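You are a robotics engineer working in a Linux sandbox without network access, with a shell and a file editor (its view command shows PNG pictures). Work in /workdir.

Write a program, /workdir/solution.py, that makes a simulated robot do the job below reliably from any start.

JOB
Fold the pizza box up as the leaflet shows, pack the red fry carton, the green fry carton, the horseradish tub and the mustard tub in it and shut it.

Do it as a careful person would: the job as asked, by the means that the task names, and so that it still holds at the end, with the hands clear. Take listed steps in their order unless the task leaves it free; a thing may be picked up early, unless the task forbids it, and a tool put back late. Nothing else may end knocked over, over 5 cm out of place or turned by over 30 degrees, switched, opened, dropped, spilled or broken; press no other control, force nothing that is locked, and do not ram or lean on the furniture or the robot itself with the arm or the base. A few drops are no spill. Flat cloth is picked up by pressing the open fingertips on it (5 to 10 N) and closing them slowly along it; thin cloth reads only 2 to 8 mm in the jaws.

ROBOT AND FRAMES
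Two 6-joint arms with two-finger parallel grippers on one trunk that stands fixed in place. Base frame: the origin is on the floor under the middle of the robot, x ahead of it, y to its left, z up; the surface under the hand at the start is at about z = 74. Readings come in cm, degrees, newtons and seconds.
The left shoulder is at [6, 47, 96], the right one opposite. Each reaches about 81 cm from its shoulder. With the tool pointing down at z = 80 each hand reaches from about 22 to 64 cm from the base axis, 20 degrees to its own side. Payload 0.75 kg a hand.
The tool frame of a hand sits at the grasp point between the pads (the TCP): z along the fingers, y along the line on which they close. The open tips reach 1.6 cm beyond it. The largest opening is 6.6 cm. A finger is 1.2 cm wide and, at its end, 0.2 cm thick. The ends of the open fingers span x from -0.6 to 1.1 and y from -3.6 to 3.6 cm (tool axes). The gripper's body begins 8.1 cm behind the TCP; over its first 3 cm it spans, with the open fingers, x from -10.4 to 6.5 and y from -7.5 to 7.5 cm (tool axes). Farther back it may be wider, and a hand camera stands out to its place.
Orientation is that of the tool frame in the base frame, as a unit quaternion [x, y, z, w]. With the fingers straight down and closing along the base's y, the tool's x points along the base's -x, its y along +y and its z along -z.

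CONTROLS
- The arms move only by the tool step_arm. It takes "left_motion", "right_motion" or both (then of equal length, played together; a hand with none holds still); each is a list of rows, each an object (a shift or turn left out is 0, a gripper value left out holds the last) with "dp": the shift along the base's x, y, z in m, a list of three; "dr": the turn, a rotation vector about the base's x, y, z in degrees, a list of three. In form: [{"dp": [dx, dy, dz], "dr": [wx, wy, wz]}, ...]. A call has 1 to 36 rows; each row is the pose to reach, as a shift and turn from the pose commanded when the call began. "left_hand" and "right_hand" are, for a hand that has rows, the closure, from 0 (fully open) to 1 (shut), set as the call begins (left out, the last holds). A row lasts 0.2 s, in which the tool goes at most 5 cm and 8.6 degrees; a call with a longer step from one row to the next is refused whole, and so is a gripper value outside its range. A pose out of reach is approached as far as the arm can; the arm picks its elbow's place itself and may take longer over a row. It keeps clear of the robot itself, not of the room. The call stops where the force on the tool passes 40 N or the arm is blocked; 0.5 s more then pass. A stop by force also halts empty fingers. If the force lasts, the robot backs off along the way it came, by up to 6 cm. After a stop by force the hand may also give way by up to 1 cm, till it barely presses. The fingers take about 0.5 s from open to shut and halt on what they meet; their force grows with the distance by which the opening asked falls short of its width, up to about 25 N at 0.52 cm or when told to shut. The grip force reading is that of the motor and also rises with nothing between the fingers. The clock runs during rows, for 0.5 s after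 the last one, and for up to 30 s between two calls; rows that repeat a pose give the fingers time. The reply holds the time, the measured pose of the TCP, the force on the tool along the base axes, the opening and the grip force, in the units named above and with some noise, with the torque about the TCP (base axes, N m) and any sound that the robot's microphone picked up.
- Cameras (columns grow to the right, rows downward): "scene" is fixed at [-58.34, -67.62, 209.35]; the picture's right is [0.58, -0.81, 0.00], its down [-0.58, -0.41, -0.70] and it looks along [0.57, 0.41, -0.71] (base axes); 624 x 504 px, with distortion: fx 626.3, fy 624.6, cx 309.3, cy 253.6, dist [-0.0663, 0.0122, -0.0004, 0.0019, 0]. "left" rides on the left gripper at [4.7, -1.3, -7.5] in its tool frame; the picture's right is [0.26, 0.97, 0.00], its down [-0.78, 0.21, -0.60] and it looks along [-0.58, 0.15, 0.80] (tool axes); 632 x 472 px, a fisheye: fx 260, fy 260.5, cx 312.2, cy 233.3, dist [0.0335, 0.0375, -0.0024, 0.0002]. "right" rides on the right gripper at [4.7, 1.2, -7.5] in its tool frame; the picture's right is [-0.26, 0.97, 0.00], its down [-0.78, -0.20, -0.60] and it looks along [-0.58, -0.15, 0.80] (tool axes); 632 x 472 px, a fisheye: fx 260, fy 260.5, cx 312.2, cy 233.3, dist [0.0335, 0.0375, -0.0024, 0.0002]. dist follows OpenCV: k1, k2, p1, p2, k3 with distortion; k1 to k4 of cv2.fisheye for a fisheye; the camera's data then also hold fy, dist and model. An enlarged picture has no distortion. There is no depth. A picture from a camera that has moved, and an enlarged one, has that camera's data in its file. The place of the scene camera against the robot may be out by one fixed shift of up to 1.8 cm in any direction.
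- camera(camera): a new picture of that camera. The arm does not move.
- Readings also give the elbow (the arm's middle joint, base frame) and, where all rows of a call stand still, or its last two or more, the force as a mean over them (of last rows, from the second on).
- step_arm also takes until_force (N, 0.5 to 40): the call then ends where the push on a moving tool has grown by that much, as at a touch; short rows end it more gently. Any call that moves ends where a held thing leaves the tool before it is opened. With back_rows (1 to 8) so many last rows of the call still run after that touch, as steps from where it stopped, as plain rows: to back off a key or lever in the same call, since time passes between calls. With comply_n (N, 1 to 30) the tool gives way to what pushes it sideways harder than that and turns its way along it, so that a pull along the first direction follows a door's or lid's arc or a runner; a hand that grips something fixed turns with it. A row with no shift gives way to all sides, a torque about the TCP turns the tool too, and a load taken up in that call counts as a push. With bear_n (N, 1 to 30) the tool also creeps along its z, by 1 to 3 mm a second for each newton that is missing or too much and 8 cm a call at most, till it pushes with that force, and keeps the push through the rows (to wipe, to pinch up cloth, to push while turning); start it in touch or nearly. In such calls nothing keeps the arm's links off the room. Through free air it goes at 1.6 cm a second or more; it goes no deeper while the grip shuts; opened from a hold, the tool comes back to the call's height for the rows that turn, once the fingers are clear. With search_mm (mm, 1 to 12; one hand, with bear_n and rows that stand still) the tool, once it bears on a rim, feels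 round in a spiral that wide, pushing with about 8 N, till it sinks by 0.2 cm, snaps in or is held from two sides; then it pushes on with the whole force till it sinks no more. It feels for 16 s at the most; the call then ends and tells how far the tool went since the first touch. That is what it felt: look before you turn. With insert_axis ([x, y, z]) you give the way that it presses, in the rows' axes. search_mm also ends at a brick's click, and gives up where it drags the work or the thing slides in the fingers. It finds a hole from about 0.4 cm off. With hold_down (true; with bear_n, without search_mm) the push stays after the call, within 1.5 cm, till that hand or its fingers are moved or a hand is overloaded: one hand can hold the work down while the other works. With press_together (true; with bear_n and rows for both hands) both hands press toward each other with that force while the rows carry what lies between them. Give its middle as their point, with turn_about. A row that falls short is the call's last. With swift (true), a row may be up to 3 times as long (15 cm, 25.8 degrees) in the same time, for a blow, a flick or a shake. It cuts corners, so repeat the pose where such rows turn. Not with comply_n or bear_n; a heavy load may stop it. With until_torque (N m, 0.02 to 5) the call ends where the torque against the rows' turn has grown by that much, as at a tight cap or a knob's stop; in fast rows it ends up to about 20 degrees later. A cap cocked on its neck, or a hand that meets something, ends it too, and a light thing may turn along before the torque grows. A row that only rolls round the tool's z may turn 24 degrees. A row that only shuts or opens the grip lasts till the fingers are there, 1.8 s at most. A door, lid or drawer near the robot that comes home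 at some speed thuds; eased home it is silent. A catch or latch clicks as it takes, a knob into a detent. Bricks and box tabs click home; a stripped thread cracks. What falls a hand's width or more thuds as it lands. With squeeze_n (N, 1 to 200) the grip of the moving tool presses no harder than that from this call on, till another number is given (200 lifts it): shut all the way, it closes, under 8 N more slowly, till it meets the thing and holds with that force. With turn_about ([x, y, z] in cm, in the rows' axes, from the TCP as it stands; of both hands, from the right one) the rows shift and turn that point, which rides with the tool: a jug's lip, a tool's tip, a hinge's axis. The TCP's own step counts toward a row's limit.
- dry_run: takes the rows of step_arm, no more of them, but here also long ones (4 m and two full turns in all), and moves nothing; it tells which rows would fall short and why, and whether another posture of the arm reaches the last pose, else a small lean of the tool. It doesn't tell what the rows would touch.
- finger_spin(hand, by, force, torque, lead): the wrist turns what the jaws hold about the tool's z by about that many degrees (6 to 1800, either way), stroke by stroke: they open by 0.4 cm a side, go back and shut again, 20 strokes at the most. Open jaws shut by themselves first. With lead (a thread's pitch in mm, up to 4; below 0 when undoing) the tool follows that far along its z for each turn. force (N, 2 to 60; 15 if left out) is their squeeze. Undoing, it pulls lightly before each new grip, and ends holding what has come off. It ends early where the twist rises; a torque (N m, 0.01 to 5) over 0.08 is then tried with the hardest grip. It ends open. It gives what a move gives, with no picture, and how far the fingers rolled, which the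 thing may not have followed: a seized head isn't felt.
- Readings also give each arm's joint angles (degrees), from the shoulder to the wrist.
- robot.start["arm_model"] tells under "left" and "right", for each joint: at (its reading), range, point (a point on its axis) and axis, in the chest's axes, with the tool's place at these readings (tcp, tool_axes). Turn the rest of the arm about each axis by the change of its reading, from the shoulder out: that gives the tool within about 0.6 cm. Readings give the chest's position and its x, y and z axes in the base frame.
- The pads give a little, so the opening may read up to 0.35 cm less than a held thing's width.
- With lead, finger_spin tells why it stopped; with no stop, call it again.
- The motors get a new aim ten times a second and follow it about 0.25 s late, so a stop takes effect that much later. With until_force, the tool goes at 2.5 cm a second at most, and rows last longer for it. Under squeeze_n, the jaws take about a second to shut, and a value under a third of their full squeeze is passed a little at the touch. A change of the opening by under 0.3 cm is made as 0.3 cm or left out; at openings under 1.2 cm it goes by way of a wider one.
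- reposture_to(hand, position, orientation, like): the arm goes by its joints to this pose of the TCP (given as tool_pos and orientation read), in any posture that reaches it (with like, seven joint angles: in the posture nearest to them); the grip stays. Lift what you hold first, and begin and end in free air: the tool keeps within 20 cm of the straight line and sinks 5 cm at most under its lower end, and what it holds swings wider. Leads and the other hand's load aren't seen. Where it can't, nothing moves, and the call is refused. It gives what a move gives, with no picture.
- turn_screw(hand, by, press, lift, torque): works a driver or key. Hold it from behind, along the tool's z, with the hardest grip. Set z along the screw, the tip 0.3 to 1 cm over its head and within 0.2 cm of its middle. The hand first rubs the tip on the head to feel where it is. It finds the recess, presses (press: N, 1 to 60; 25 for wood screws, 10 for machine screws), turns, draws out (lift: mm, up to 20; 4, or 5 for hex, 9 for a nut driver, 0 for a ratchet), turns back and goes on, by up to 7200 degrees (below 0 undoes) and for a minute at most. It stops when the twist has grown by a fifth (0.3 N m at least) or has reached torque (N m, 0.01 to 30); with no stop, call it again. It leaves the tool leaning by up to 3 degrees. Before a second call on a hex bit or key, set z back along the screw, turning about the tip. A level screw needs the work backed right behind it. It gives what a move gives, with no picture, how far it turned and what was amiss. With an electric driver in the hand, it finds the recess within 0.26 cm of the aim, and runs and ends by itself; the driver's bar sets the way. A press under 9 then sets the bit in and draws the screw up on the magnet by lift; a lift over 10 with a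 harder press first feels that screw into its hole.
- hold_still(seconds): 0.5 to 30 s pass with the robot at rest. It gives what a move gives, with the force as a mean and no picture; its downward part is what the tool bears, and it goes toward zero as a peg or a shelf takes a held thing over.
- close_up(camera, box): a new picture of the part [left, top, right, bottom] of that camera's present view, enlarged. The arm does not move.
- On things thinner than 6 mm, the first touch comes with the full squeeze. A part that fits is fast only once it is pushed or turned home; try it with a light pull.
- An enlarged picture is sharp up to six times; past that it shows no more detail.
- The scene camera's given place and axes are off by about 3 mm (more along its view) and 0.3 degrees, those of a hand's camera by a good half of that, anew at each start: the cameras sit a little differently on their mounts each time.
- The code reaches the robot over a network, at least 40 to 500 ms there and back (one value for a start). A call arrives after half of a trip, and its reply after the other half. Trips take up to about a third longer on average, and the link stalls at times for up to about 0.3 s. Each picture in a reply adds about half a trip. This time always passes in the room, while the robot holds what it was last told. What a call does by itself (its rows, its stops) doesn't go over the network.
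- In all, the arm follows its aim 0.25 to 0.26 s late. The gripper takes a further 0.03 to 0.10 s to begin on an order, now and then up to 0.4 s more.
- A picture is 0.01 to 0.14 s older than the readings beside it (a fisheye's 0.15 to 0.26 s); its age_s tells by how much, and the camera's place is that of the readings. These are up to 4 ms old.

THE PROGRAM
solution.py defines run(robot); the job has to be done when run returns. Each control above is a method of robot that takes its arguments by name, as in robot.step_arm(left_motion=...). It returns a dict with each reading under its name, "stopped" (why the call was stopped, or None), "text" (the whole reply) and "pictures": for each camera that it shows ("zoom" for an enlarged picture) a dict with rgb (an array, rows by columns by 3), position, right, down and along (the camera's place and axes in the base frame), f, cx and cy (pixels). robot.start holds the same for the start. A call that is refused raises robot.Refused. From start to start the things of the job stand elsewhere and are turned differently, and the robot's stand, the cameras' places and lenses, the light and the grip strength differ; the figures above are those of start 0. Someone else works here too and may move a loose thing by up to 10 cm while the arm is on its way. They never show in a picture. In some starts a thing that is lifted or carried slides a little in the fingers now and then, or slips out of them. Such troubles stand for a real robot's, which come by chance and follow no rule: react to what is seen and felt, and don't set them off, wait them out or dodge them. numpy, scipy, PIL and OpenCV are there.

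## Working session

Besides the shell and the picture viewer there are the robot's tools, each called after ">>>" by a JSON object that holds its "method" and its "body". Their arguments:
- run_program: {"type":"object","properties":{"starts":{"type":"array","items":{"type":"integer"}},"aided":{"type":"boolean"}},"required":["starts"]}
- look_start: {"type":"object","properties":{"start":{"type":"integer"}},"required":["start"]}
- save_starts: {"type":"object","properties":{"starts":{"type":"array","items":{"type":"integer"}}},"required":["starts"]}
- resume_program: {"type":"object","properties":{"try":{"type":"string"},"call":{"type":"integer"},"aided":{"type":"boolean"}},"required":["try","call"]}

Start 0 reads:
clock: 0.0
left_tool_pos: [37.88, 26.75, 99.58]
left_orientation: [0.001, 1.0, 0.005, -0.009]
left_wrist_force: [0.0, 0.0, -0.5]
left_ft_torque: [-0.02, 0.0, 0.02]
left_finger_gap: 6.59
left_grasp_force: 0.1
left_joint angles: [32.5, 5.4, 0.0, 95.7, 0.0, 80.1, 32.3]
left_elbow: [13.4, 42.3, 125.3]
right_tool_pos: [34.17, -8.47, 102.51]
right_orientation: [-0.004, 1.0, -0.009, -0.008]
right_wrist_force: [-0.3, -1.0, -0.3]
right_ft_torque: [0.04, -0.04, 0.0]
right_finger_gap: 6.59
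right_grasp_force: 0.1
right_joint angles: [53.8, 25.4, 0.0, 60.9, 0.1, 95.1, 53.2]
right_elbow: [16.81, -32.3, 120.5]
chest position: [-0.01, 0.01, 96.01]
chest axes: [[1.0, 0.0004, 0.0], [-0.0004, 1.0, 0.0], [0.0, 0.0, 1.0]]
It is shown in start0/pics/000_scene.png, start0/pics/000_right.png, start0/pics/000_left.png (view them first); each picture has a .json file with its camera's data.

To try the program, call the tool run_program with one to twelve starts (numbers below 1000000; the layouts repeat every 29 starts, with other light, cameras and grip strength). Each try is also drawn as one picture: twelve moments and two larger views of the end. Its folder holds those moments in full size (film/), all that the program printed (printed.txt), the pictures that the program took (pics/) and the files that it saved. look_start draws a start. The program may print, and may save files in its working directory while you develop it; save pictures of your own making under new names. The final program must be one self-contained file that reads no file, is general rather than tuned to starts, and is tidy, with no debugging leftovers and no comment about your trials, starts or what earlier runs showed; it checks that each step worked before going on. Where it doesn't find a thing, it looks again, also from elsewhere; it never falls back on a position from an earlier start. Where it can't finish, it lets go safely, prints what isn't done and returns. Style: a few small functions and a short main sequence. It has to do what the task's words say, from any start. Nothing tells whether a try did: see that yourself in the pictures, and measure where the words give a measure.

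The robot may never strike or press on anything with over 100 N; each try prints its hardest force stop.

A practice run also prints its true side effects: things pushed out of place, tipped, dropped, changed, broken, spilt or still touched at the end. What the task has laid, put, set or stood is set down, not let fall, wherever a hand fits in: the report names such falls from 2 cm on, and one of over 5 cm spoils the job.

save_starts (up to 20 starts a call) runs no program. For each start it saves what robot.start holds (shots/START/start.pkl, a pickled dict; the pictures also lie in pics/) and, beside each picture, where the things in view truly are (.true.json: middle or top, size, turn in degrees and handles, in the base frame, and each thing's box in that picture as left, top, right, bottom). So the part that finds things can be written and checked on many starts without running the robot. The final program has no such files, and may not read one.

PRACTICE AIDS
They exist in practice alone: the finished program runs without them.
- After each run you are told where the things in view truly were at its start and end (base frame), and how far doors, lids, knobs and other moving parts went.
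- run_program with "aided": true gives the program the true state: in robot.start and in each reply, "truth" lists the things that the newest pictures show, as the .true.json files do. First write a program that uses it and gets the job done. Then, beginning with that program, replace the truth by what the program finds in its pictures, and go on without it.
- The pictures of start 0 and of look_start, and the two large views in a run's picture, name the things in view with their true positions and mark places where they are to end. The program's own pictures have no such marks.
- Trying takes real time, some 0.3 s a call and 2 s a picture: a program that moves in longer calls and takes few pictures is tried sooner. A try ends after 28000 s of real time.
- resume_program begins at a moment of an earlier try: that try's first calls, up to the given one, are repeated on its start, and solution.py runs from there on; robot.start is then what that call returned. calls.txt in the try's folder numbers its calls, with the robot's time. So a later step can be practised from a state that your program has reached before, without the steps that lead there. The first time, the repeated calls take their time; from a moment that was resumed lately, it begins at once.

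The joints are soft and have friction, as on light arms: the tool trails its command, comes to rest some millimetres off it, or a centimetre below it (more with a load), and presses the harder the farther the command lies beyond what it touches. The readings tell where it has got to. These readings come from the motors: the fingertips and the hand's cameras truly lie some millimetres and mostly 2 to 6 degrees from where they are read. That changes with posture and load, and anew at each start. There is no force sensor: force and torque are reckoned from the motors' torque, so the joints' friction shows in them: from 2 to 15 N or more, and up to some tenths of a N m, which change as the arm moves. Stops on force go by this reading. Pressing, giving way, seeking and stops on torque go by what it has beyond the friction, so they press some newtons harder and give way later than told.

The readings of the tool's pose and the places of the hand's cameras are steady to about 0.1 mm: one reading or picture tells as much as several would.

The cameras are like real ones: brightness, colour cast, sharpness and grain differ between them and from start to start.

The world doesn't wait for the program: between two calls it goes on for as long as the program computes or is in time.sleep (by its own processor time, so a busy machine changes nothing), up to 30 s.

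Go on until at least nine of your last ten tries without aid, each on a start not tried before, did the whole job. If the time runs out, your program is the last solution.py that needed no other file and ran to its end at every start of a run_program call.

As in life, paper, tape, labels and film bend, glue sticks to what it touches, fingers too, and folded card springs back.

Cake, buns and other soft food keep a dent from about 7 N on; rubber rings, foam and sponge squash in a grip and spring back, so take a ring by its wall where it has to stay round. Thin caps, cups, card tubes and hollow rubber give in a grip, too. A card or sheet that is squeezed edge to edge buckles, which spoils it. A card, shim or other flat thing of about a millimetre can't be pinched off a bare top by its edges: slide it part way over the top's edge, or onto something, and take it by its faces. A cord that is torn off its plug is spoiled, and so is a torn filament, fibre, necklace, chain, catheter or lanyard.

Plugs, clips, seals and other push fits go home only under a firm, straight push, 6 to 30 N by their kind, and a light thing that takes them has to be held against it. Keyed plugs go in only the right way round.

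```bash
cd /workdir; ls -laR . | head -50; cat start0/pics/*.json; nproc; free -g; python3 -c "import cv2, scipy, numpy; print(cv2.__version__, scipy.__version__, numpy.__version__)"; pip list 2>/dev/null
```

```text
.:
total 16
drwxr-xr-x  4 agent agent 4096 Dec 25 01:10 .
drwxr-xr-x 22 root  root  4096 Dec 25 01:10 ..
drwxr-xr-x  2 agent agent 4096 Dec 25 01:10 pics
drwxr-xr-x  3 agent agent 4096 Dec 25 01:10 start0

./pics:
total 8
drwxr-xr-x 2 agent agent 4096 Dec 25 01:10 .
drwxr-xr-x 4 agent agent 4096 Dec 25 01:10 ..

./start0:
total 12
drwxr-xr-x 3 agent agent 4096 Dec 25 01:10 .
drwxr-xr-x 4 agent agent 4096 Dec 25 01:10 ..
drwxr-xr-x 2 agent agent 4096 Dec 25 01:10 pics

./start0/pics:
total 1296
drwxr-xr-x 2 agent agent   4096 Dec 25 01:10 .
drwxr-xr-x 3 agent agent   4096 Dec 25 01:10 ..
-rw-r--r-- 1 agent agent    271 Jan  1  1970 000_left.json
-rw-r--r-- 1 agent agent 427745 Jan  1  1970 000_left.png
-rw-r--r-- 1 agent agent    272 Jan  1  1970 000_right.json
-rw-r--r-- 1 agent agent 399011 Jan  1  1970 000_right.png
-rw-r--r-- 1 agent agent    272 Jan  1  1970 000_scene.json
-rw-r--r-- 1 agent agent 471353 Jan  1  1970 000_scene.png
{"position": [33.36, 25.37, 107.16], "right": [-0.2552, 0.9668, 0.0141], "down": [0.7855, 0.1987, 0.586], "along": [0.5638, 0.1607, -0.8102], "f": 260.0, "cx": 312.2, "cy": 233.3, "fy": 260.5, "dist": [0.0335, 0.0375, -0.0024, 0.0002], "model": "fisheye", "age_s": 0.222}{"position": [29.47, -7.06, 110.15], "right": [0.246, 0.9691, -0.021], "down": [0.7868, -0.1869, 0.5883], "along": [0.5661, -0.1613, -0.8084], "f": 260.0, "cx": 312.2, "cy": 233.3, "fy": 260.5, "dist": [0.0335, 0.0375, -0.0024, 0.0002], "model": "fisheye", "age_s": 0.231}{"position": [-58.34, -67.62, 209.35], "right": [0.5813, -0.8137, 0.0], "down": [-0.581, -0.415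, -0.7002], "along": [0.5697, 0.407, -0.714], "f": 626.3, "cx": 309.3, "cy": 253.6, "fy": 624.6, "dist": [-0.0663, 0.0122, -0.0004, 0.0019, 0], "model": "radial", "age_s": 0.08}2
               total        used        free      shared  buff/cache   available
Mem:               3           0           3           0           0           3
Swap:              0           0           0
4.12.0 1.16.1 2.3.5
```

View /workdir/start0/pics/000_scene.png

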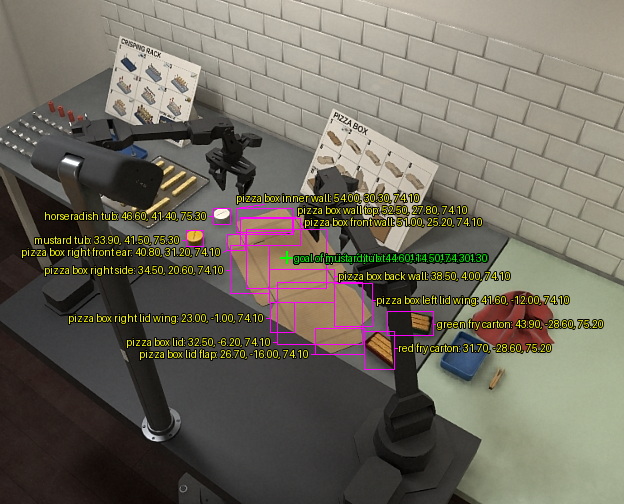

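View /workdir/start0/pics/000_right.png

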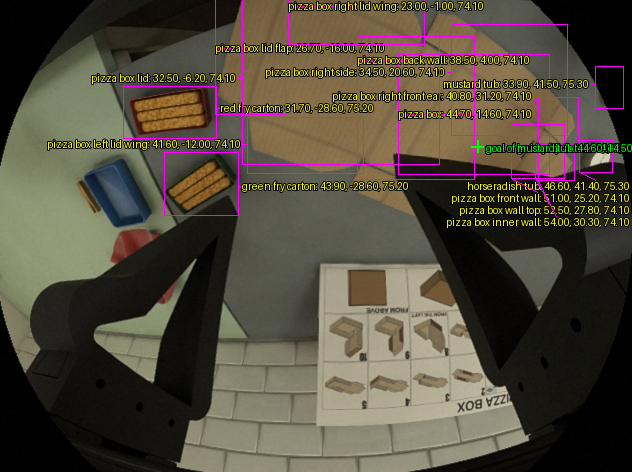

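View /workdir/start0/pics/000_left.png

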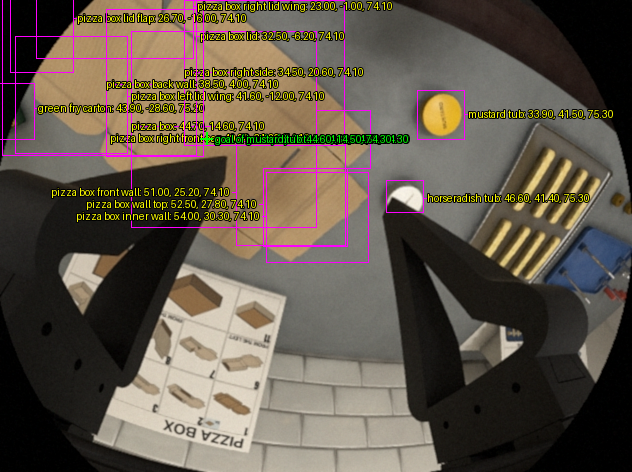

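>>> {"method": "save_starts", "body": {"starts": [0,1,2,3,4,5,6,7,8,9,10,11,12,13,14,15,16,17,18,19]}}

```text
shots/0: start.pkl, pics/000_scene.true.json, pics/000_right.true.json, pics/000_left.true.json
shots/1: start.pkl, pics/000_scene.true.json, pics/000_right.true.json, pics/000_left.true.json
shots/2: start.pkl, pics/000_scene.true.json, pics/000_right.true.json, pics/000_left.true.json
shots/3: start.pkl, pics/000_scene.true.json, pics/000_right.true.json, pics/000_left.true.json
shots/4: start.pkl, pics/000_scene.true.json, pics/000_right.true.json, pics/000_left.true.json
shots/5: start.pkl, pics/000_scene.true.json, pics/000_right.true.json, pics/000_left.true.json
shots/6: start.pkl, pics/000_scene.true.json, pics/000_right.true.json, pics/000_left.true.json
shots/7: start.pkl, pics/000_scene.true.json, pics/000_right.true.json, pics/000_left.true.json
shots/8: start.pkl, pics/000_scene.true.json, pics/000_right.true.json, pics/000_left.true.json
shots/9: start.pkl, pics/000_scene.true.json, pics/000_right.true.json, pics/000_left.true.json
shots/10: start.pkl, pics/000_scene.true.json, pics/000_right.true.json, pics/000_left.true.json
shots/11: start.pkl, pics/000_scene.true.json, pics/000_right.true.json, pics/000_left.true.json
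shots/12: start.pkl, pics/000_scene.true.json, pics/000_right.true.json, pics/000_left.true.json
shots/13: start.pkl, pics/000_scene.true.json, pics/000_right.true.json, pics/000_left.true.json
shots/14: start.pkl, pics/000_scene.true.json, pics/000_right.true.json, pics/000_left.true.json
shots/15: start.pkl, pics/000_scene.true.json, pics/000_right.true.json, pics/000_left.true.json
shots/16: start.pkl, pics/000_scene.true.json, pics/000_right.true.json, pics/000_left.true.json
shots/17: start.pkl, pics/000_scene.true.json, pics/000_right.true.json, pics/000_left.true.json
shots/18: start.pkl, pics/000_scene.true.json, pics/000_right.true.json, pics/000_left.true.json
shots/19: start.pkl, pics/000_scene.true.json, pics/000_right.true.json, pics/000_left.true.json
```

```bash
cd /workdir; ls -R shots | head -30; cat shots/0/pics/*scene.true.json
```

```text
shots:
0
1
10
11
12
13
14
15
16
17
18
19
2
3
4
5
6
7
8
9

shots/0:
pics
start.pkl

shots/0/pics:
000_left.json
000_left.png
000_left.true.json
{"time_s": 0.0, "things": [{"name": "pizza box", "centre": [44.7, 14.6, 74.1], "size": [18.3, 19.3, 0.3], "yaw": 149.0, "tilt": 0, "foot_top_z": [74.0, 74.3], "box": [246, 229, 326, 288]}, {"name": "red fry carton", "centre": [31.7, -28.6, 75.2], "size": [5.4, 11.8, 2.4], "yaw": -10.0, "tilt": 0, "foot_top_z": [74.0, 76.4], "box": [364, 331, 394, 369]}, {"name": "pizza box inside", "top": [44.6, 14.5, 74.3], "size": [15.6, 15.6], "yaw": 149.0}, {"name": "green fry carton", "centre": [43.9, -28.6, 75.2], "size": [5.4, 11.8, 2.4], "yaw": -162.0, "tilt": 0, "foot_top_z": [74.0, 76.4], "box": [387, 311, 433, 335]}, {"name": "horseradish tub", "centre": [46.6, 41.4, 75.3], "size": [5.1, 5.1, 2.7], "yaw": -18.0, "tilt": 0, "foot_top_z": [74.0, 76.7], "box": [213, 208, 230, 224]},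 {"name": "mustard tub", "centre": [33.9, 41.5, 75.3], "size": [5.1, 5.1, 2.7], "yaw": -146.0, "tilt": 0, "foot_top_z": [74.0, 76.7], "box": [186, 230, 203, 246]}, {"name": "pizza box right front ear", "centre": [40.8, 31.2, 74.1], "handles": [[42.3, 32.9, 74.1]], "moves": "turns", "axis": [0.86, -0.51, 0.0], "pivot": [39.2, 28.7, 74.1], "now": -0.0, "shut_open": [90.0, 0.0], "box": [227, 234, 245, 250]}, {"name": "pizza box right side", "centre": [34.5, 20.6, 74.1], "moves": "turns", "axis": [0.51, 0.86, 0.0], "pivot": [36.8, 19.2, 74.1], "now": 0.0, "shut_open": [90.0, 0.0], "box": [230, 245, 269, 293]}, {"name": "pizza box lid", "centre": [32.5, -6.2, 74.1], "moves": "turns", "axis": [-0.86, 0.51, 0.0], "pivot": [37.1, 1.7, 74.1], "now": 0.0, "shut_open": [90.0, 0.0], "box": [277, 282, 362, 344]}, {"name": "pizza box front wall", "centre": [51.0, 25.2, 74.1], "moves": "turns", "axis": [0.86, -0.51, 0.0], "pivot": [49.6, 22.9, 74.1], "now": -0.0, "shut_open": [90.0, 0.0], "box": [240, 218, 300, 245]}, {"name": "pizza box wall top", "centre": [52.5, 27.8, 74.1], "moves": "turns", "axis": [0.86, -0.51, 0.0], "pivot": [52.3, 27.5, 74.1], "now": -0.0, "shut_open": [90.0, 0.0], "box": [240, 217, 293, 234]}, {"name": "pizza box left lid wing", "centre": [41.6, -12.0, 74.1], "handles": [[42.3, -13.8, 74.1]], "moves": "turns", "axis": [-0.51, -0.86, 0.0], "pivot": [40.0, -10.6, 74.1], "now": 0.0, "shut_open": [90.0, 0.0], "box": [334, 283, 372, 326]}, {"name": "pizza box lid flap", "centre": [26.7, -16.0, 74.1], "handles": [[26.0, -17.2, 74.1]], "moves": "turns", "axis": [-0.86, 0.51, 0.0], "pivot": [27.8, -14.1, 74.1], "now": 0.0, "shut_open": [90.0, 0.0], "box": [315, 328, 364, 354]}, {"name": "pizza box inner wall", "centre": [54.0, 30.3, 74.1], "handles": [[54.9, 31.9, 74.1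]], "moves": "turns", "axis": [0.86, -0.51, 0.0], "pivot": [52.7, 28.1, 74.1], "now": -0.0, "shut_open": [90.0, 0.0], "box": [236, 208, 292, 232]}, {"name": "pizza box back wall", "centre": [38.5, 4.0, 74.1], "moves": "turns", "axis": [-0.86, 0.51, 0.0], "pivot": [39.8, 6.3, 74.1], "now": -0.0, "shut_open": [90.0, 0.0], "box": [269, 269, 334, 302]}, {"name": "pizza box right lid wing", "centre": [23.0, -1.0, 74.1], "handles": [[21.0, -1.3, 74.1]], "moves": "turns", "axis": [0.51, 0.86, 0.0], "pivot": [25.0, -1.8, 74.1], "now": 0.0, "shut_open": [90.0, 0.0], "box": [270, 302, 294, 332]}]}
```

```bash
cd /workdir; python3 -c "
import pickle, json
s=pickle.load(open('shots/0/start.pkl','rb'))
for k,v in s.items():
    if k=='pictures':
        for c,p in v.items(): print(c,{a:(b if a!='rgb' else b.shape) for a,b in p.items()})
    else: print(k,':',v)
for i in range(20):
    t={}
    for c in ['scene','left','right']:
        for x in json.load(open(f'shots/{i}/pics/000_{c}.true.json'))['things']: t[x['name']]=x
    print(i, [(n[:9],t[n]['centre'],t[n]['yaw']) for n in ['pizza box','red fry carton','green fry carton','horseradish tub','mustard tub'] if n in t], t['pizza box']['size'], t['red fry carton']['size'], t['mustard tub']['size'])
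"

```

```text
stopped : None
text : clock: 0.0
left_tool_pos: [37.88, 26.75, 99.58]
left_orientation: [0.001, 1.0, 0.005, -0.009]
left_wrist_force: [0.0, 0.0, -0.5]
left_ft_torque: [-0.02, 0.0, 0.02]
left_finger_gap: 6.59
left_grasp_force: 0.1
left_joint angles: [32.5, 5.4, 0.0, 95.7, 0.0, 80.1, 32.3]
left_elbow: [13.4, 42.3, 125.3]
right_tool_pos: [34.17, -8.47, 102.51]
right_orientation: [-0.004, 1.0, -0.009, -0.008]
right_wrist_force: [-0.3, -1.0, -0.3]
right_ft_torque: [0.04, -0.04, 0.0]
right_finger_gap: 6.59
right_grasp_force: 0.1
right_joint angles: [53.8, 25.4, 0.0, 60.9, 0.1, 95.1, 53.2]
right_elbow: [16.81, -32.3, 120.5]
chest position: [-0.01, 0.01, 96.01]
chest axes: [[1.0, 0.0004, 0.0], [-0.0004, 1.0, 0.0], [0.0, 0.0, 1.0]]
clock : 0.0
left_tool_pos : [37.88, 26.75, 99.58]
left_orientation : [0.001, 1.0, 0.005, -0.009]
left_wrist_force : [0.0, 0.0, -0.5]
left_ft_torque : [-0.02, 0.0, 0.02]
left_finger_gap : 6.59
left_grasp_force : 0.1
left_joint angles : [32.5, 5.4, 0.0, 95.7, 0.0, 80.1, 32.3]
left_elbow : [13.4, 42.3, 125.3]
right_tool_pos : [34.17, -8.47, 102.51]
right_orientation : [-0.004, 1.0, -0.009, -0.008]
right_wrist_force : [-0.3, -1.0, -0.3]
right_ft_torque : [0.04, -0.04, 0.0]
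right_finger_gap : 6.59
right_grasp_force : 0.1
right_joint angles : [53.8, 25.4, 0.0, 60.9, 0.1, 95.1, 53.2]
right_elbow : [16.81, -32.3, 120.5]
chest position : [-0.01, 0.01, 96.01]
chest axes : [[1.0, 0.0004, 0.0], [-0.0004, 1.0, 0.0], [0.0, 0.0, 1.0]]
scene {'position': array([-58.34, -67.62, 209.35]), 'right': array([ 0.5813, -0.8137,  0.    ]), 'down': array([-0.581 , -0.415 , -0.7002]), 'along': array([ 0.5697,  0.407 , -0.714 ]), 'f': 626.3, 'cx': 309.3, 'cy': 253.6, 'fy': 624.6, 'dist': array([-0.0663,  0.0122, -0.0004,  0.0019,  0.    ]), 'model': 'radial', 'age_s': 0.08, 'rgb': (504, 624, 3)}
right {'position': array([ 29.47,  -7.06, 110.15]), 'right': array([ 0.246 ,  0.9691, -0.021 ]), 'down': array([ 0.7868, -0.1869,  0.5883]), 'along': array([ 0.5661, -0.1613, -0.8084]), 'f': 260.0, 'cx': 312.2, 'cy': 233.3, 'fy': 260.5, 'dist': array([ 0.0335,  0.0375, -0.0024,  0.0002]), 'model': 'fisheye', 'age_s': 0.231, 'rgb': (472, 632, 3)}
left {'position': array([ 33.36,  25.37, 107.16]), 'right': array([-0.2552,  0.9668,  0.0141]), 'down': array([0.7855, 0.1987, 0.586 ]), 'along': array([ 0.5638,  0.1607, -0.8102]), 'f': 260.0, 'cx': 312.2, 'cy': 233.3, 'fy': 260.5, 'dist': array([ 0.0335,  0.0375, -0.0024,  0.0002]), 'model': 'fisheye', 'age_s': 0.222, 'rgb': (472, 632, 3)}
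arm_model : {'left': {'at': [32.47, 5.4, 0.0, 95.68, 0.02, 80.1, 32.31], 'range': [[-175.0, 175.0], [-104.0, 70.0], [0.0, 0.0], [2.0, 178.0], [-175.0, 175.0], [-105.0, 126.0], [-175.0, 175.0]], 'point': [[6.0, 47.0, -4.8], [6.0, 47.0, 0.0], [6.0, 47.0, 0.0], [13.38, 42.3, 29.31], [29.94, 31.77, 25.46], [38.22, 26.5, 23.54], [38.04, 26.61, 13.07]], 'axis': [[0.0, 0.0, -1.0], [0.5369, 0.8437, 0.0], [0.0, 0.0, 0.0], [0.5369, 0.8437, 0.0], [-0.828, 0.5268, 0.1922], [0.5368, 0.8437, -0.0003], [0.0176, -0.0108, 0.9998]], 'slides': [False, False, False, False, False, False, False], 'tcp': [37.88, 26.71, 3.57], 'tool_axes': [[-0.9999, 0.0018, 0.0168], [0.002, 0.9999, 0.0108], [-0.0168, 0.0108, -0.9998]]}, 'right': {'at': [53.79, 25.43, 0.0, 60.87, 0.14, 95.07, 53.23], 'range': [[-175.0, 175.0], [-104.0, 70.0], [0.0, 0.0], [2.0, 178.0], [-175.0, 175.0], [-105.0, 126.0], [-175.0, 175.0]], 'point': [[6.0, -47.0, -4.81], [6.0, -47.0, 0.0], [6.0, -47.0, 0.0], [16.79, -32.27, 24.54], [28.58, -16.17, 25.83], [34.47, -8.11, 26.48], [34.31, -8.3, 16.01]], 'axis': [[0.0, 0.0, 1.0], [-0.8068, 0.5908, 0.0], [0.0, 0.0, 0.0], [-0.8068, 0.5908, 0.0], [0.5896, 0.8051, 0.0646], [-0.8069, 0.5907, 0.0024], [-0.016, -0.0178, -0.9997]], 'slides': [False, False, False, False, False, False, False], 'tcp': [34.16, -8.47, 6.51], 'tool_axes': [[-0.9998, -0.009, 0.0153], [-0.0092, 0.9998, -0.0176], [-0.0152, -0.0178, -0.9997]]}}
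0 [('pizza box', [44.7, 14.6, 74.1], 149.0), ('red fry c', [31.7, -28.6, 75.2], -10.0), ('green fry', [43.9, -28.6, 75.2], -162.0), ('horseradi', [46.6, 41.4, 75.3], -18.0), ('mustard t', [33.9, 41.5, 75.3], -146.0)] [18.3, 19.3, 0.3] [5.4, 11.8, 2.4] [5.1, 5.1, 2.7]
1 [('pizza box', [48.9, 13.9, 74.1], 177.0), ('red fry c', [39.0, -29.2, 75.2], 73.0), ('green fry', [58.0, -34.5, 75.2], -54.0), ('horseradi', [42.1, 42.7, 75.3], 2.0), ('mustard t', [65.9, 35.0, 75.3], 125.0)] [18.3, 19.3, 0.3] [5.4, 11.8, 2.4] [5.1, 5.1, 2.7]
2 [('pizza box', [43.4, 19.7, 74.1], 178.0), ('red fry c', [29.6, -24.0, 75.2], 162.0), ('green fry', [55.1, -21.2, 75.2], 137.0), ('horseradi', [57.0, 51.5, 75.3], -121.0), ('mustard t', [25.1, 50.8, 75.3], 114.0)] [18.3, 19.3, 0.3] [5.4, 11.8, 2.4] [5.1, 5.1, 2.7]
3 [('pizza box', [37.3, 16.7, 74.1], 163.0), ('red fry c', [32.6, -28.2, 75.2], -12.0), ('green fry', [70.9, -26.2, 75.2], 141.0), ('horseradi', [69.6, 35.2, 75.3], -70.0), ('mustard t', [57.7, 44.4, 75.3], -173.0)] [18.3, 19.3, 0.3] [5.4, 11.8, 2.4] [5.1, 5.1, 2.7]
4 [('pizza box', [44.5, 11.0, 74.1], -175.0), ('red fry c', [38.6, -38.6, 75.2], -13.0), ('green fry', [68.2, -24.2, 75.2], 16.0), ('horseradi', [58.0, 36.6, 75.3], 12.0), ('mustard t', [39.2, 39.4, 75.3], -138.0)] [18.3, 19.3, 0.3] [5.4, 11.8, 2.4] [5.1, 5.1, 2.7]
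5 [('pizza box', [41.1, 10.1, 74.1], -168.0), ('red fry c', [51.9, -34.3, 75.2], -29.0), ('green fry', [68.0, -22.2, 75.2], 116.0), ('horseradi', [34.0, 35.9, 75.3], -116.0), ('mustard t', [47.6, 41.4, 75.3], 103.0)] [18.3, 19.3, 0.3] [5.4, 11.8, 2.4] [5.1, 5.1, 2.7]
6 [('pizza box', [48.3, 23.5, 74.1], 151.0), ('red fry c', [34.1, -24.7, 75.2], 12.0), ('green fry', [73.5, -21.7, 75.2], 45.0), ('horseradi', [29.2, 41.6, 75.3], -1.0), ('mustard t', [39.8, 50.5, 75.3], 26.0)] [18.3, 19.3, 0.3] [5.4, 11.8, 2.4] [5.1, 5.1, 2.7]
7 [('pizza box', [41.7, 9.4, 74.1], 177.0), ('red fry c', [42.0, -34.7, 75.2], 66.0), ('green fry', [73.6, -26.4, 75.2], -144.0), ('horseradi', [42.8, 44.9, 75.3], 29.0), ('mustard t', [56.5, 46.0, 75.3], 98.0)] [18.3, 19.3, 0.3] [5.4, 11.8, 2.4] [5.1, 5.1, 2.7]
8 [('pizza box', [46.5, 8.8, 74.1], -13.0), ('red fry c', [40.0, -24.6, 75.2], -35.0), ('green fry', [67.2, -23.6, 75.2], 106.0), ('horseradi', [33.1, 39.0, 75.3], 18.0), ('mustard t', [45.7, 54.1, 75.3], -145.0)] [18.3, 19.3, 0.3] [5.4, 11.8, 2.4] [5.1, 5.1, 2.7]
9 [('pizza box', [42.6, 8.4, 74.1], -165.0), ('red fry c', [46.0, -33.6, 75.2], 81.0), ('green fry', [66.2, -31.8, 75.2], -130.0), ('horseradi', [34.1, 37.7, 75.3], -53.0), ('mustard t', [56.4, 41.0, 75.3], -22.0)] [18.3, 19.3, 0.3] [5.4, 11.8, 2.4] [5.1, 5.1, 2.7]
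10 [('pizza box', [39.8, 7.1, 74.1], 174.0), ('red fry c', [46.9, -33.6, 75.2], -67.0), ('green fry', [64.3, -25.5, 75.2], -145.0), ('horseradi', [37.9, 39.4, 75.3], 161.0), ('mustard t', [61.9, 28.0, 75.3], 138.0)] [18.3, 19.3, 0.3] [5.4, 11.8, 2.4] [5.1, 5.1, 2.7]
11 [('pizza box', [44.0, 13.5, 74.1], 177.0), ('red fry c', [42.1, -33.1, 75.2], 29.0), ('green fry', [70.3, -29.5, 75.2], -51.0), ('horseradi', [40.6, 45.8, 75.3], 60.0), ('mustard t', [52.9, 41.2, 75.3], -7.0)] [18.3, 19.3, 0.3] [5.4, 11.8, 2.4] [5.1, 5.1, 2.7]
12 [('pizza box', [32.7, 16.4, 74.1], -169.0), ('red fry c', [29.1, -25.1, 75.2], -156.0), ('green fry', [52.4, -21.5, 75.2], 24.0), ('horseradi', [44.3, 47.4, 75.3], 135.0), ('mustard t', [32.2, 43.5, 75.3], -103.0)] [18.3, 19.3, 0.3] [5.4, 11.8, 2.4] [5.1, 5.1, 2.7]
13 [('pizza box', [46.8, 12.1, 74.1], 171.0), ('red fry c', [43.5, -29.1, 75.2], 83.0), ('green fry', [69.4, -28.6, 75.2], -107.0), ('horseradi', [46.9, 40.8, 75.3], -55.0), ('mustard t', [64.1, 49.0, 75.3], 19.0)] [18.3, 19.3, 0.3] [5.4, 11.8, 2.4] [5.1, 5.1, 2.7]
14 [('pizza box', [39.5, 9.2, 74.1], 158.0), ('red fry c', [39.3, -31.8, 75.2], 99.0), ('green fry', [54.0, -30.0, 75.2], -122.0), ('horseradi', [31.6, 38.3, 75.3], -159.0), ('mustard t', [38.8, 46.3, 75.3], -174.0)] [18.3, 19.3, 0.3] [5.4, 11.8, 2.4] [5.1, 5.1, 2.7]
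15 [('pizza box', [45.3, 11.2, 74.1], -170.0), ('red fry c', [51.6, -33.0, 75.2], -152.0), ('green fry', [69.9, -30.8, 75.2], 176.0), ('horseradi', [59.7, 31.9, 75.3], 66.0), ('mustard t', [72.6, 38.5, 75.3], -65.0)] [18.3, 19.3, 0.3] [5.4, 11.8, 2.4] [5.1, 5.1, 2.7]
16 [('pizza box', [47.6, 21.5, 74.1], -170.0), ('red fry c', [38.8, -31.7, 75.2], 160.0), ('green fry', [63.5, -25.6, 75.2], -92.0), ('horseradi', [43.5, 48.3, 75.3], -44.0), ('mustard t', [60.5, 47.0, 75.3], -104.0)] [18.3, 19.3, 0.3] [5.4, 11.8, 2.4] [5.1, 5.1, 2.7]
17 [('pizza box', [47.1, 7.2, 74.1], 179.0), ('red fry c', [38.3, -42.6, 75.2], -58.0), ('green fry', [52.7, -42.8, 75.2], -122.0), ('horseradi', [56.7, 33.4, 75.3], 105.0), ('mustard t', [71.0, 19.5, 75.3], 4.0)] [18.3, 19.3, 0.3] [5.4, 11.8, 2.4] [5.1, 5.1, 2.7]
18 [('pizza box', [49.1, 20.7, 74.1], 165.0), ('red fry c', [44.9, -29.5, 75.2], 64.0), ('green fry', [59.1, -28.3, 75.2], 139.0), ('horseradi', [47.8, 50.2, 75.3], -128.0), ('mustard t', [35.4, 41.0, 75.3], -158.0)] [18.3, 19.3, 0.3] [5.4, 11.8, 2.4] [5.1, 5.1, 2.7]
19 [('pizza box', [48.8, 16.5, 74.1], 164.0), ('red fry c', [48.6, -32.0, 75.2], -95.0), ('green fry', [64.4, -31.5, 75.2], 50.0), ('horseradi', [40.2, 39.2, 75.3], 136.0), ('mustard t', [65.9, 42.2, 75.3], 142.0)] [18.3, 19.3, 0.3] [5.4, 11.8, 2.4] [5.1, 5.1, 2.7]
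```

```bash
cd /workdir; mkdir -p my; python3 -c "
from PIL import Image
import numpy as np
for k in range(2):
    ims=[Image.open(f'shots/{i}/pics/000_scene.png') for i in range(k*9,k*9+9)]
    W,H=640,510
    m=Image.new('RGB',(W*3,H*3))
    for j,im in enumerate(ims): m.paste(im,((j%3)*W,(j//3)*H))
    m.save(f'my/m{k}.png')
"

```

```text
(no output)
```

View /workdir/my/m0.png

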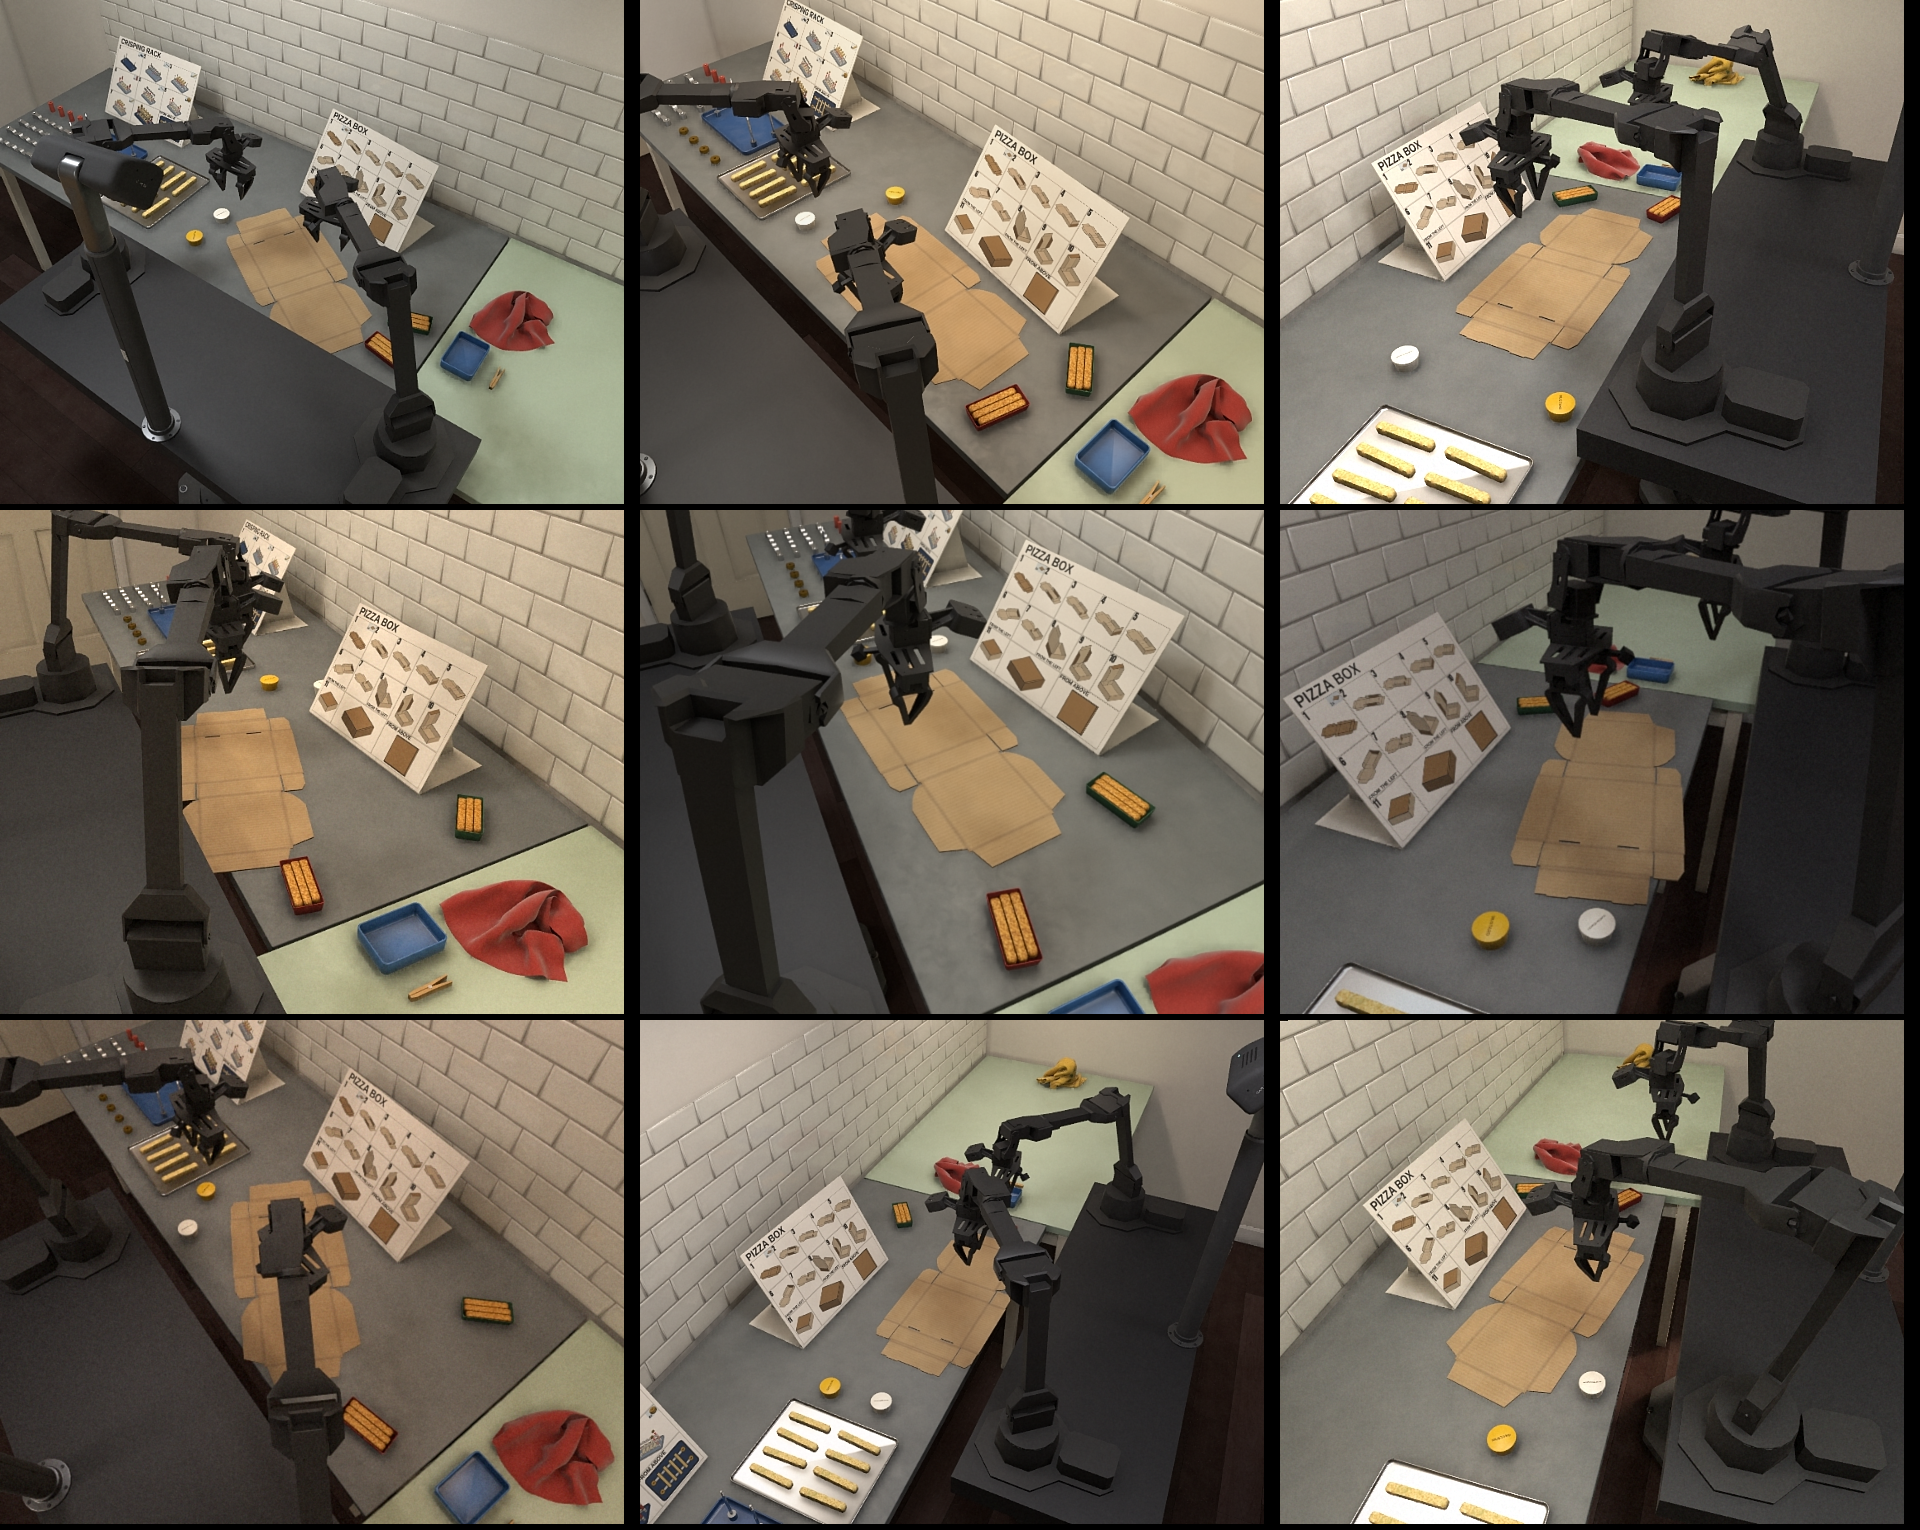

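>>> {"method": "save_starts", "body": {"starts": [20,21,22,23,24,25,26,27,28,29,30,31,37,58,66]}}

```text
shots/20: start.pkl, pics/000_scene.true.json, pics/000_right.true.json, pics/000_left.true.json
shots/21: start.pkl, pics/000_scene.true.json, pics/000_right.true.json, pics/000_left.true.json
shots/22: start.pkl, pics/000_scene.true.json, pics/000_right.true.json, pics/000_left.true.json
shots/23: start.pkl, pics/000_scene.true.json, pics/000_right.true.json, pics/000_left.true.json
shots/24: start.pkl, pics/000_scene.true.json, pics/000_right.true.json, pics/000_left.true.json
shots/25: start.pkl, pics/000_scene.true.json, pics/000_right.true.json, pics/000_left.true.json
shots/26: start.pkl, pics/000_scene.true.json, pics/000_right.true.json, pics/000_left.true.json
shots/27: start.pkl, pics/000_scene.true.json, pics/000_right.true.json, pics/000_left.true.json
shots/28: start.pkl, pics/000_scene.true.json, pics/000_right.true.json, pics/000_left.true.json
shots/29: start.pkl, pics/000_scene.true.json, pics/000_right.true.json, pics/000_left.true.json
shots/30: start.pkl, pics/000_scene.true.json, pics/000_right.true.json, pics/000_left.true.json
shots/31: start.pkl, pics/000_scene.true.json, pics/000_right.true.json, pics/000_left.true.json
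shots/37: start.pkl, pics/000_scene.true.json, pics/000_right.true.json, pics/000_left.true.json
shots/58: start.pkl, pics/000_scene.true.json, pics/000_right.true.json, pics/000_left.true.json
shots/66: start.pkl, pics/000_scene.true.json, pics/000_right.true.json, pics/000_left.true.json
```

```bash
cd /workdir; cat > solution.py <<'EOF'
from PIL import Image
def run(robot):
    print(dir(robot))
    r = robot.close_up(camera="scene", box=[320,20,560,260])
    print(r['text'])
    print({k:v for k,v in r['pictures']['zoom'].items() if k!='rgb'}, r['pictures']['zoom']['rgb'].shape)
    r = robot.close_up(camera="scene", box=[360,40,470,140])
    r = robot.close_up(camera="scene", box=[440,70,550,170])
    r = robot.close_up(camera="scene", box=[330,100,440,200])
    r = robot.close_up(camera="scene", box=[410,130,520,230])
    r = robot.close_up(camera="scene", box=[200,150,430,370])
EOF
```

```text
(no output)
```

>>> {"method": "run_program", "body": {"starts": [4], "aided": true}}

```text
start 4: the program ran to its end; ended at 2 s after 6 calls; force stops 0; side effects: none; picture: runs/003_start4/film.png
truly, at the start (base frame, cm): pizza box middle [44.5, 11.0, 74.1], turned -175.0 degrees; red fry carton middle [38.6, -38.6, 75.2], turned -13.0 degrees; pizza box inside top [44.6, 10.8, 74.3], turned -175.0 degrees; green fry carton middle [68.2, -24.2, 75.2], turned 16.0 degrees; horseradish tub middle [58.0, 36.6, 75.3], turned 12.0 degrees; mustard tub middle [39.2, 39.4, 75.3], turned -138.0 degrees; pizza box right lid wing middle [36.1, -14.4, 74.1], turned to 0.0 degrees (shut 90.0, open 0.0); pizza box right back ear middle [33.9, -2.3, 74.1], turned to 0.0 degrees (shut 90.0, open 0.0); pizza box right front ear middle [31.6, 22.1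, 74.1], turned to -0.0 degrees (shut 90.0, open 0.0); pizza box front wall middle [43.4, 23.3, 74.1], turned to -0.0 degrees (shut 90.0, open 0.0); pizza box lid middle [46.8, -13.0, 74.1], turned to 0.0 degrees (shut 90.0, open 0.0); pizza box wall top middle [43.1, 26.3, 74.1], turned to -0.0 degrees (shut 90.0, open 0.0); pizza box right side middle [32.8, 9.9, 74.1], turned to 0.0 degrees (shut 90.0, open 0.0); pizza box inner wall middle [42.8, 29.2, 74.1], turned to -0.0 degrees (shut 90.0, open 0.0); pizza box back wall middle [45.7, -1.3, 74.1], turned to -0.0 degrees (shut 90.0, open 0.0); pizza box lid flap middle [47.9, -24.3, 74.1], turned to 0.0 degrees (shut 90.0, open 0.0)
truly, at the end (base frame, cm): pizza box middle [44.5, 11.0, 74.1], turned -175.0 degrees; red fry carton middle [38.6, -38.6, 75.2], turned -13.0 degrees; pizza box inside top [44.6, 10.8, 74.3], turned -175.0 degrees; green fry carton middle [68.2, -24.2, 75.2], turned 16.0 degrees; horseradish tub middle [58.0, 36.6, 75.3], turned 12.0 degrees; mustard tub middle [39.2, 39.4, 75.3], turned -138.0 degrees; pizza box right lid wing middle [36.1, -14.4, 74.1], turned to 0.0 degrees (shut 90.0, open 0.0); pizza box right back ear middle [33.9, -2.3, 74.1], turned to 0.0 degrees (shut 90.0, open 0.0); pizza box right front ear middle [31.6, 22.1, 74.1], turned to -0.0 degrees (shut 90.0, open 0.0); pizza box lid middle [46.8, -13.0, 74.1], turned to 0.0 degrees (shut 90.0, open 0.0); pizza box front wall middle [43.4, 23.3, 74.1], turned to -0.0 degrees (shut 90.0, open 0.0); pizza box wall top middle [43.1, 26.3, 74.1], turned to -0.0 degrees (shut 90.0, open 0.0); pizza box right side middle [32.8, 9.9, 74.1], turned to 0.0 degrees (shut 90.0, open 0.0); pizza box inner wall middle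 [42.8, 29.2, 74.1], turned to -0.0 degrees (shut 90.0, open 0.0); pizza box back wall middle [45.7, -1.3, 74.1], turned to -0.0 degrees (shut 90.0, open 0.0); pizza box lid flap middle [47.9, -24.3, 74.1], turned to 0.0 degrees (shut 90.0, open 0.0)
truly, parts that move: pizza box right lid wing turns from 90 (shut) to 0 (open) degrees: 0 at the start, 0 to 0 on the way, 0 at the end; pizza box right back ear turns from 90 (shut) to 0 (open) degrees: 0 at the start, 0 to 0 on the way, 0 at the end; pizza box right front ear turns from 90 (shut) to 0 (open) degrees: -0 at the start, -0 to -0 on the way, -0 at the end; pizza box front wall turns from 90 (shut) to 0 (open) degrees: -0 at the start, -0 to -0 on the way, -0 at the end; pizza box lid turns from 90 (shut) to 0 (open) degrees: 0 at the start, 0 to 0 on the way, 0 at the end; pizza box wall top turns from 90 (shut) to 0 (open) degrees: -0 at the start, -0 to -0 on the way, -0 at the end; pizza box right side turns from 90 (shut) to 0 (open) degrees: 0 at the start, 0 to 0 on the way, 0 at the end; pizza box inner wall turns from 90 (shut) to 0 (open) degrees: -0 at the start, -0 to -0 on the way, -0 at the end
['Refused', '__class__', '__delattr__', '__dict__', '__dir__', '__doc__', '__eq__', '__firstlineno__', '__format__', '__ge__', '__getattr__', '__getattribute__', '__getstate__', '__gt__', '__hash__', '__init__', '__init_subclass__', '__le__', '__lt__', '__module__', '__ne__', '__new__', '__reduce__', '__reduce_ex__', '__repr__', '__setattr__', '__sizeof__', '__static_attributes__', '__str__', '__subclasshook__', '__weakref__', '_answer', '_n', 'start']
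2.04 times; it has an f, cx and cy of its own
{'position': array([ 15.89, -68.43, 145.03]), 'right': array([ 0.9168, -0.3992,  0.    ]), 'down': array([-0.282 , -0.6477, -0.7078]), 'along': array([ 0.2826,  0.6489, -0.7064]), 'f': 1057.4, 'cx': 39.4, 'cy': 489.6, 'age_s': 0.047} (503, 624, 3)
```

```bash
cd /workdir; ls -R runs/003_start4; cat runs/003_start4/calls.txt; python3 -c "
from PIL import Image
import glob
fs=sorted(glob.glob('runs/003_start4/pics/*zoom*.png'))
print(fs)
m=Image.new('RGB',(624*3,504*2))
for j,f in enumerate(fs): m.paste(Image.open(f),((j%3)*624,(j//3)*504))
m.save('my/a.png')
"
```

```text
runs/003_start4:
calls.txt
film
film.png
pics
printed.txt
solution.py

runs/003_start4/film:
00_0s.png
01_0s.png
02_0s.png
03_0s.png
04_0s.png
05_0s.png
06_2s.png
07_2s.png
08_2s.png
09_2s.png
10_2s.png
11_2s.png

runs/003_start4/pics:
000_left.json
000_left.png
000_right.json
000_right.png
000_scene.json
000_scene.png
001_zoom.json
001_zoom.png
002_zoom.json
002_zoom.png
003_zoom.json
003_zoom.png
004_zoom.json
004_zoom.png
005_zoom.json
005_zoom.png
006_zoom.json
006_zoom.png
1 0.2 s close_up
2 0.6 s close_up
3 1.0 s close_up
4 1.4 s close_up
5 1.8 s close_up
6 2.1 s close_up
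['runs/003_start4/pics/001_zoom.png', 'runs/003_start4/pics/002_zoom.png', 'runs/003_start4/pics/003_zoom.png', 'runs/003_start4/pics/004_zoom.png', 'runs/003_start4/pics/005_zoom.png', 'runs/003_start4/pics/006_zoom.png']
```

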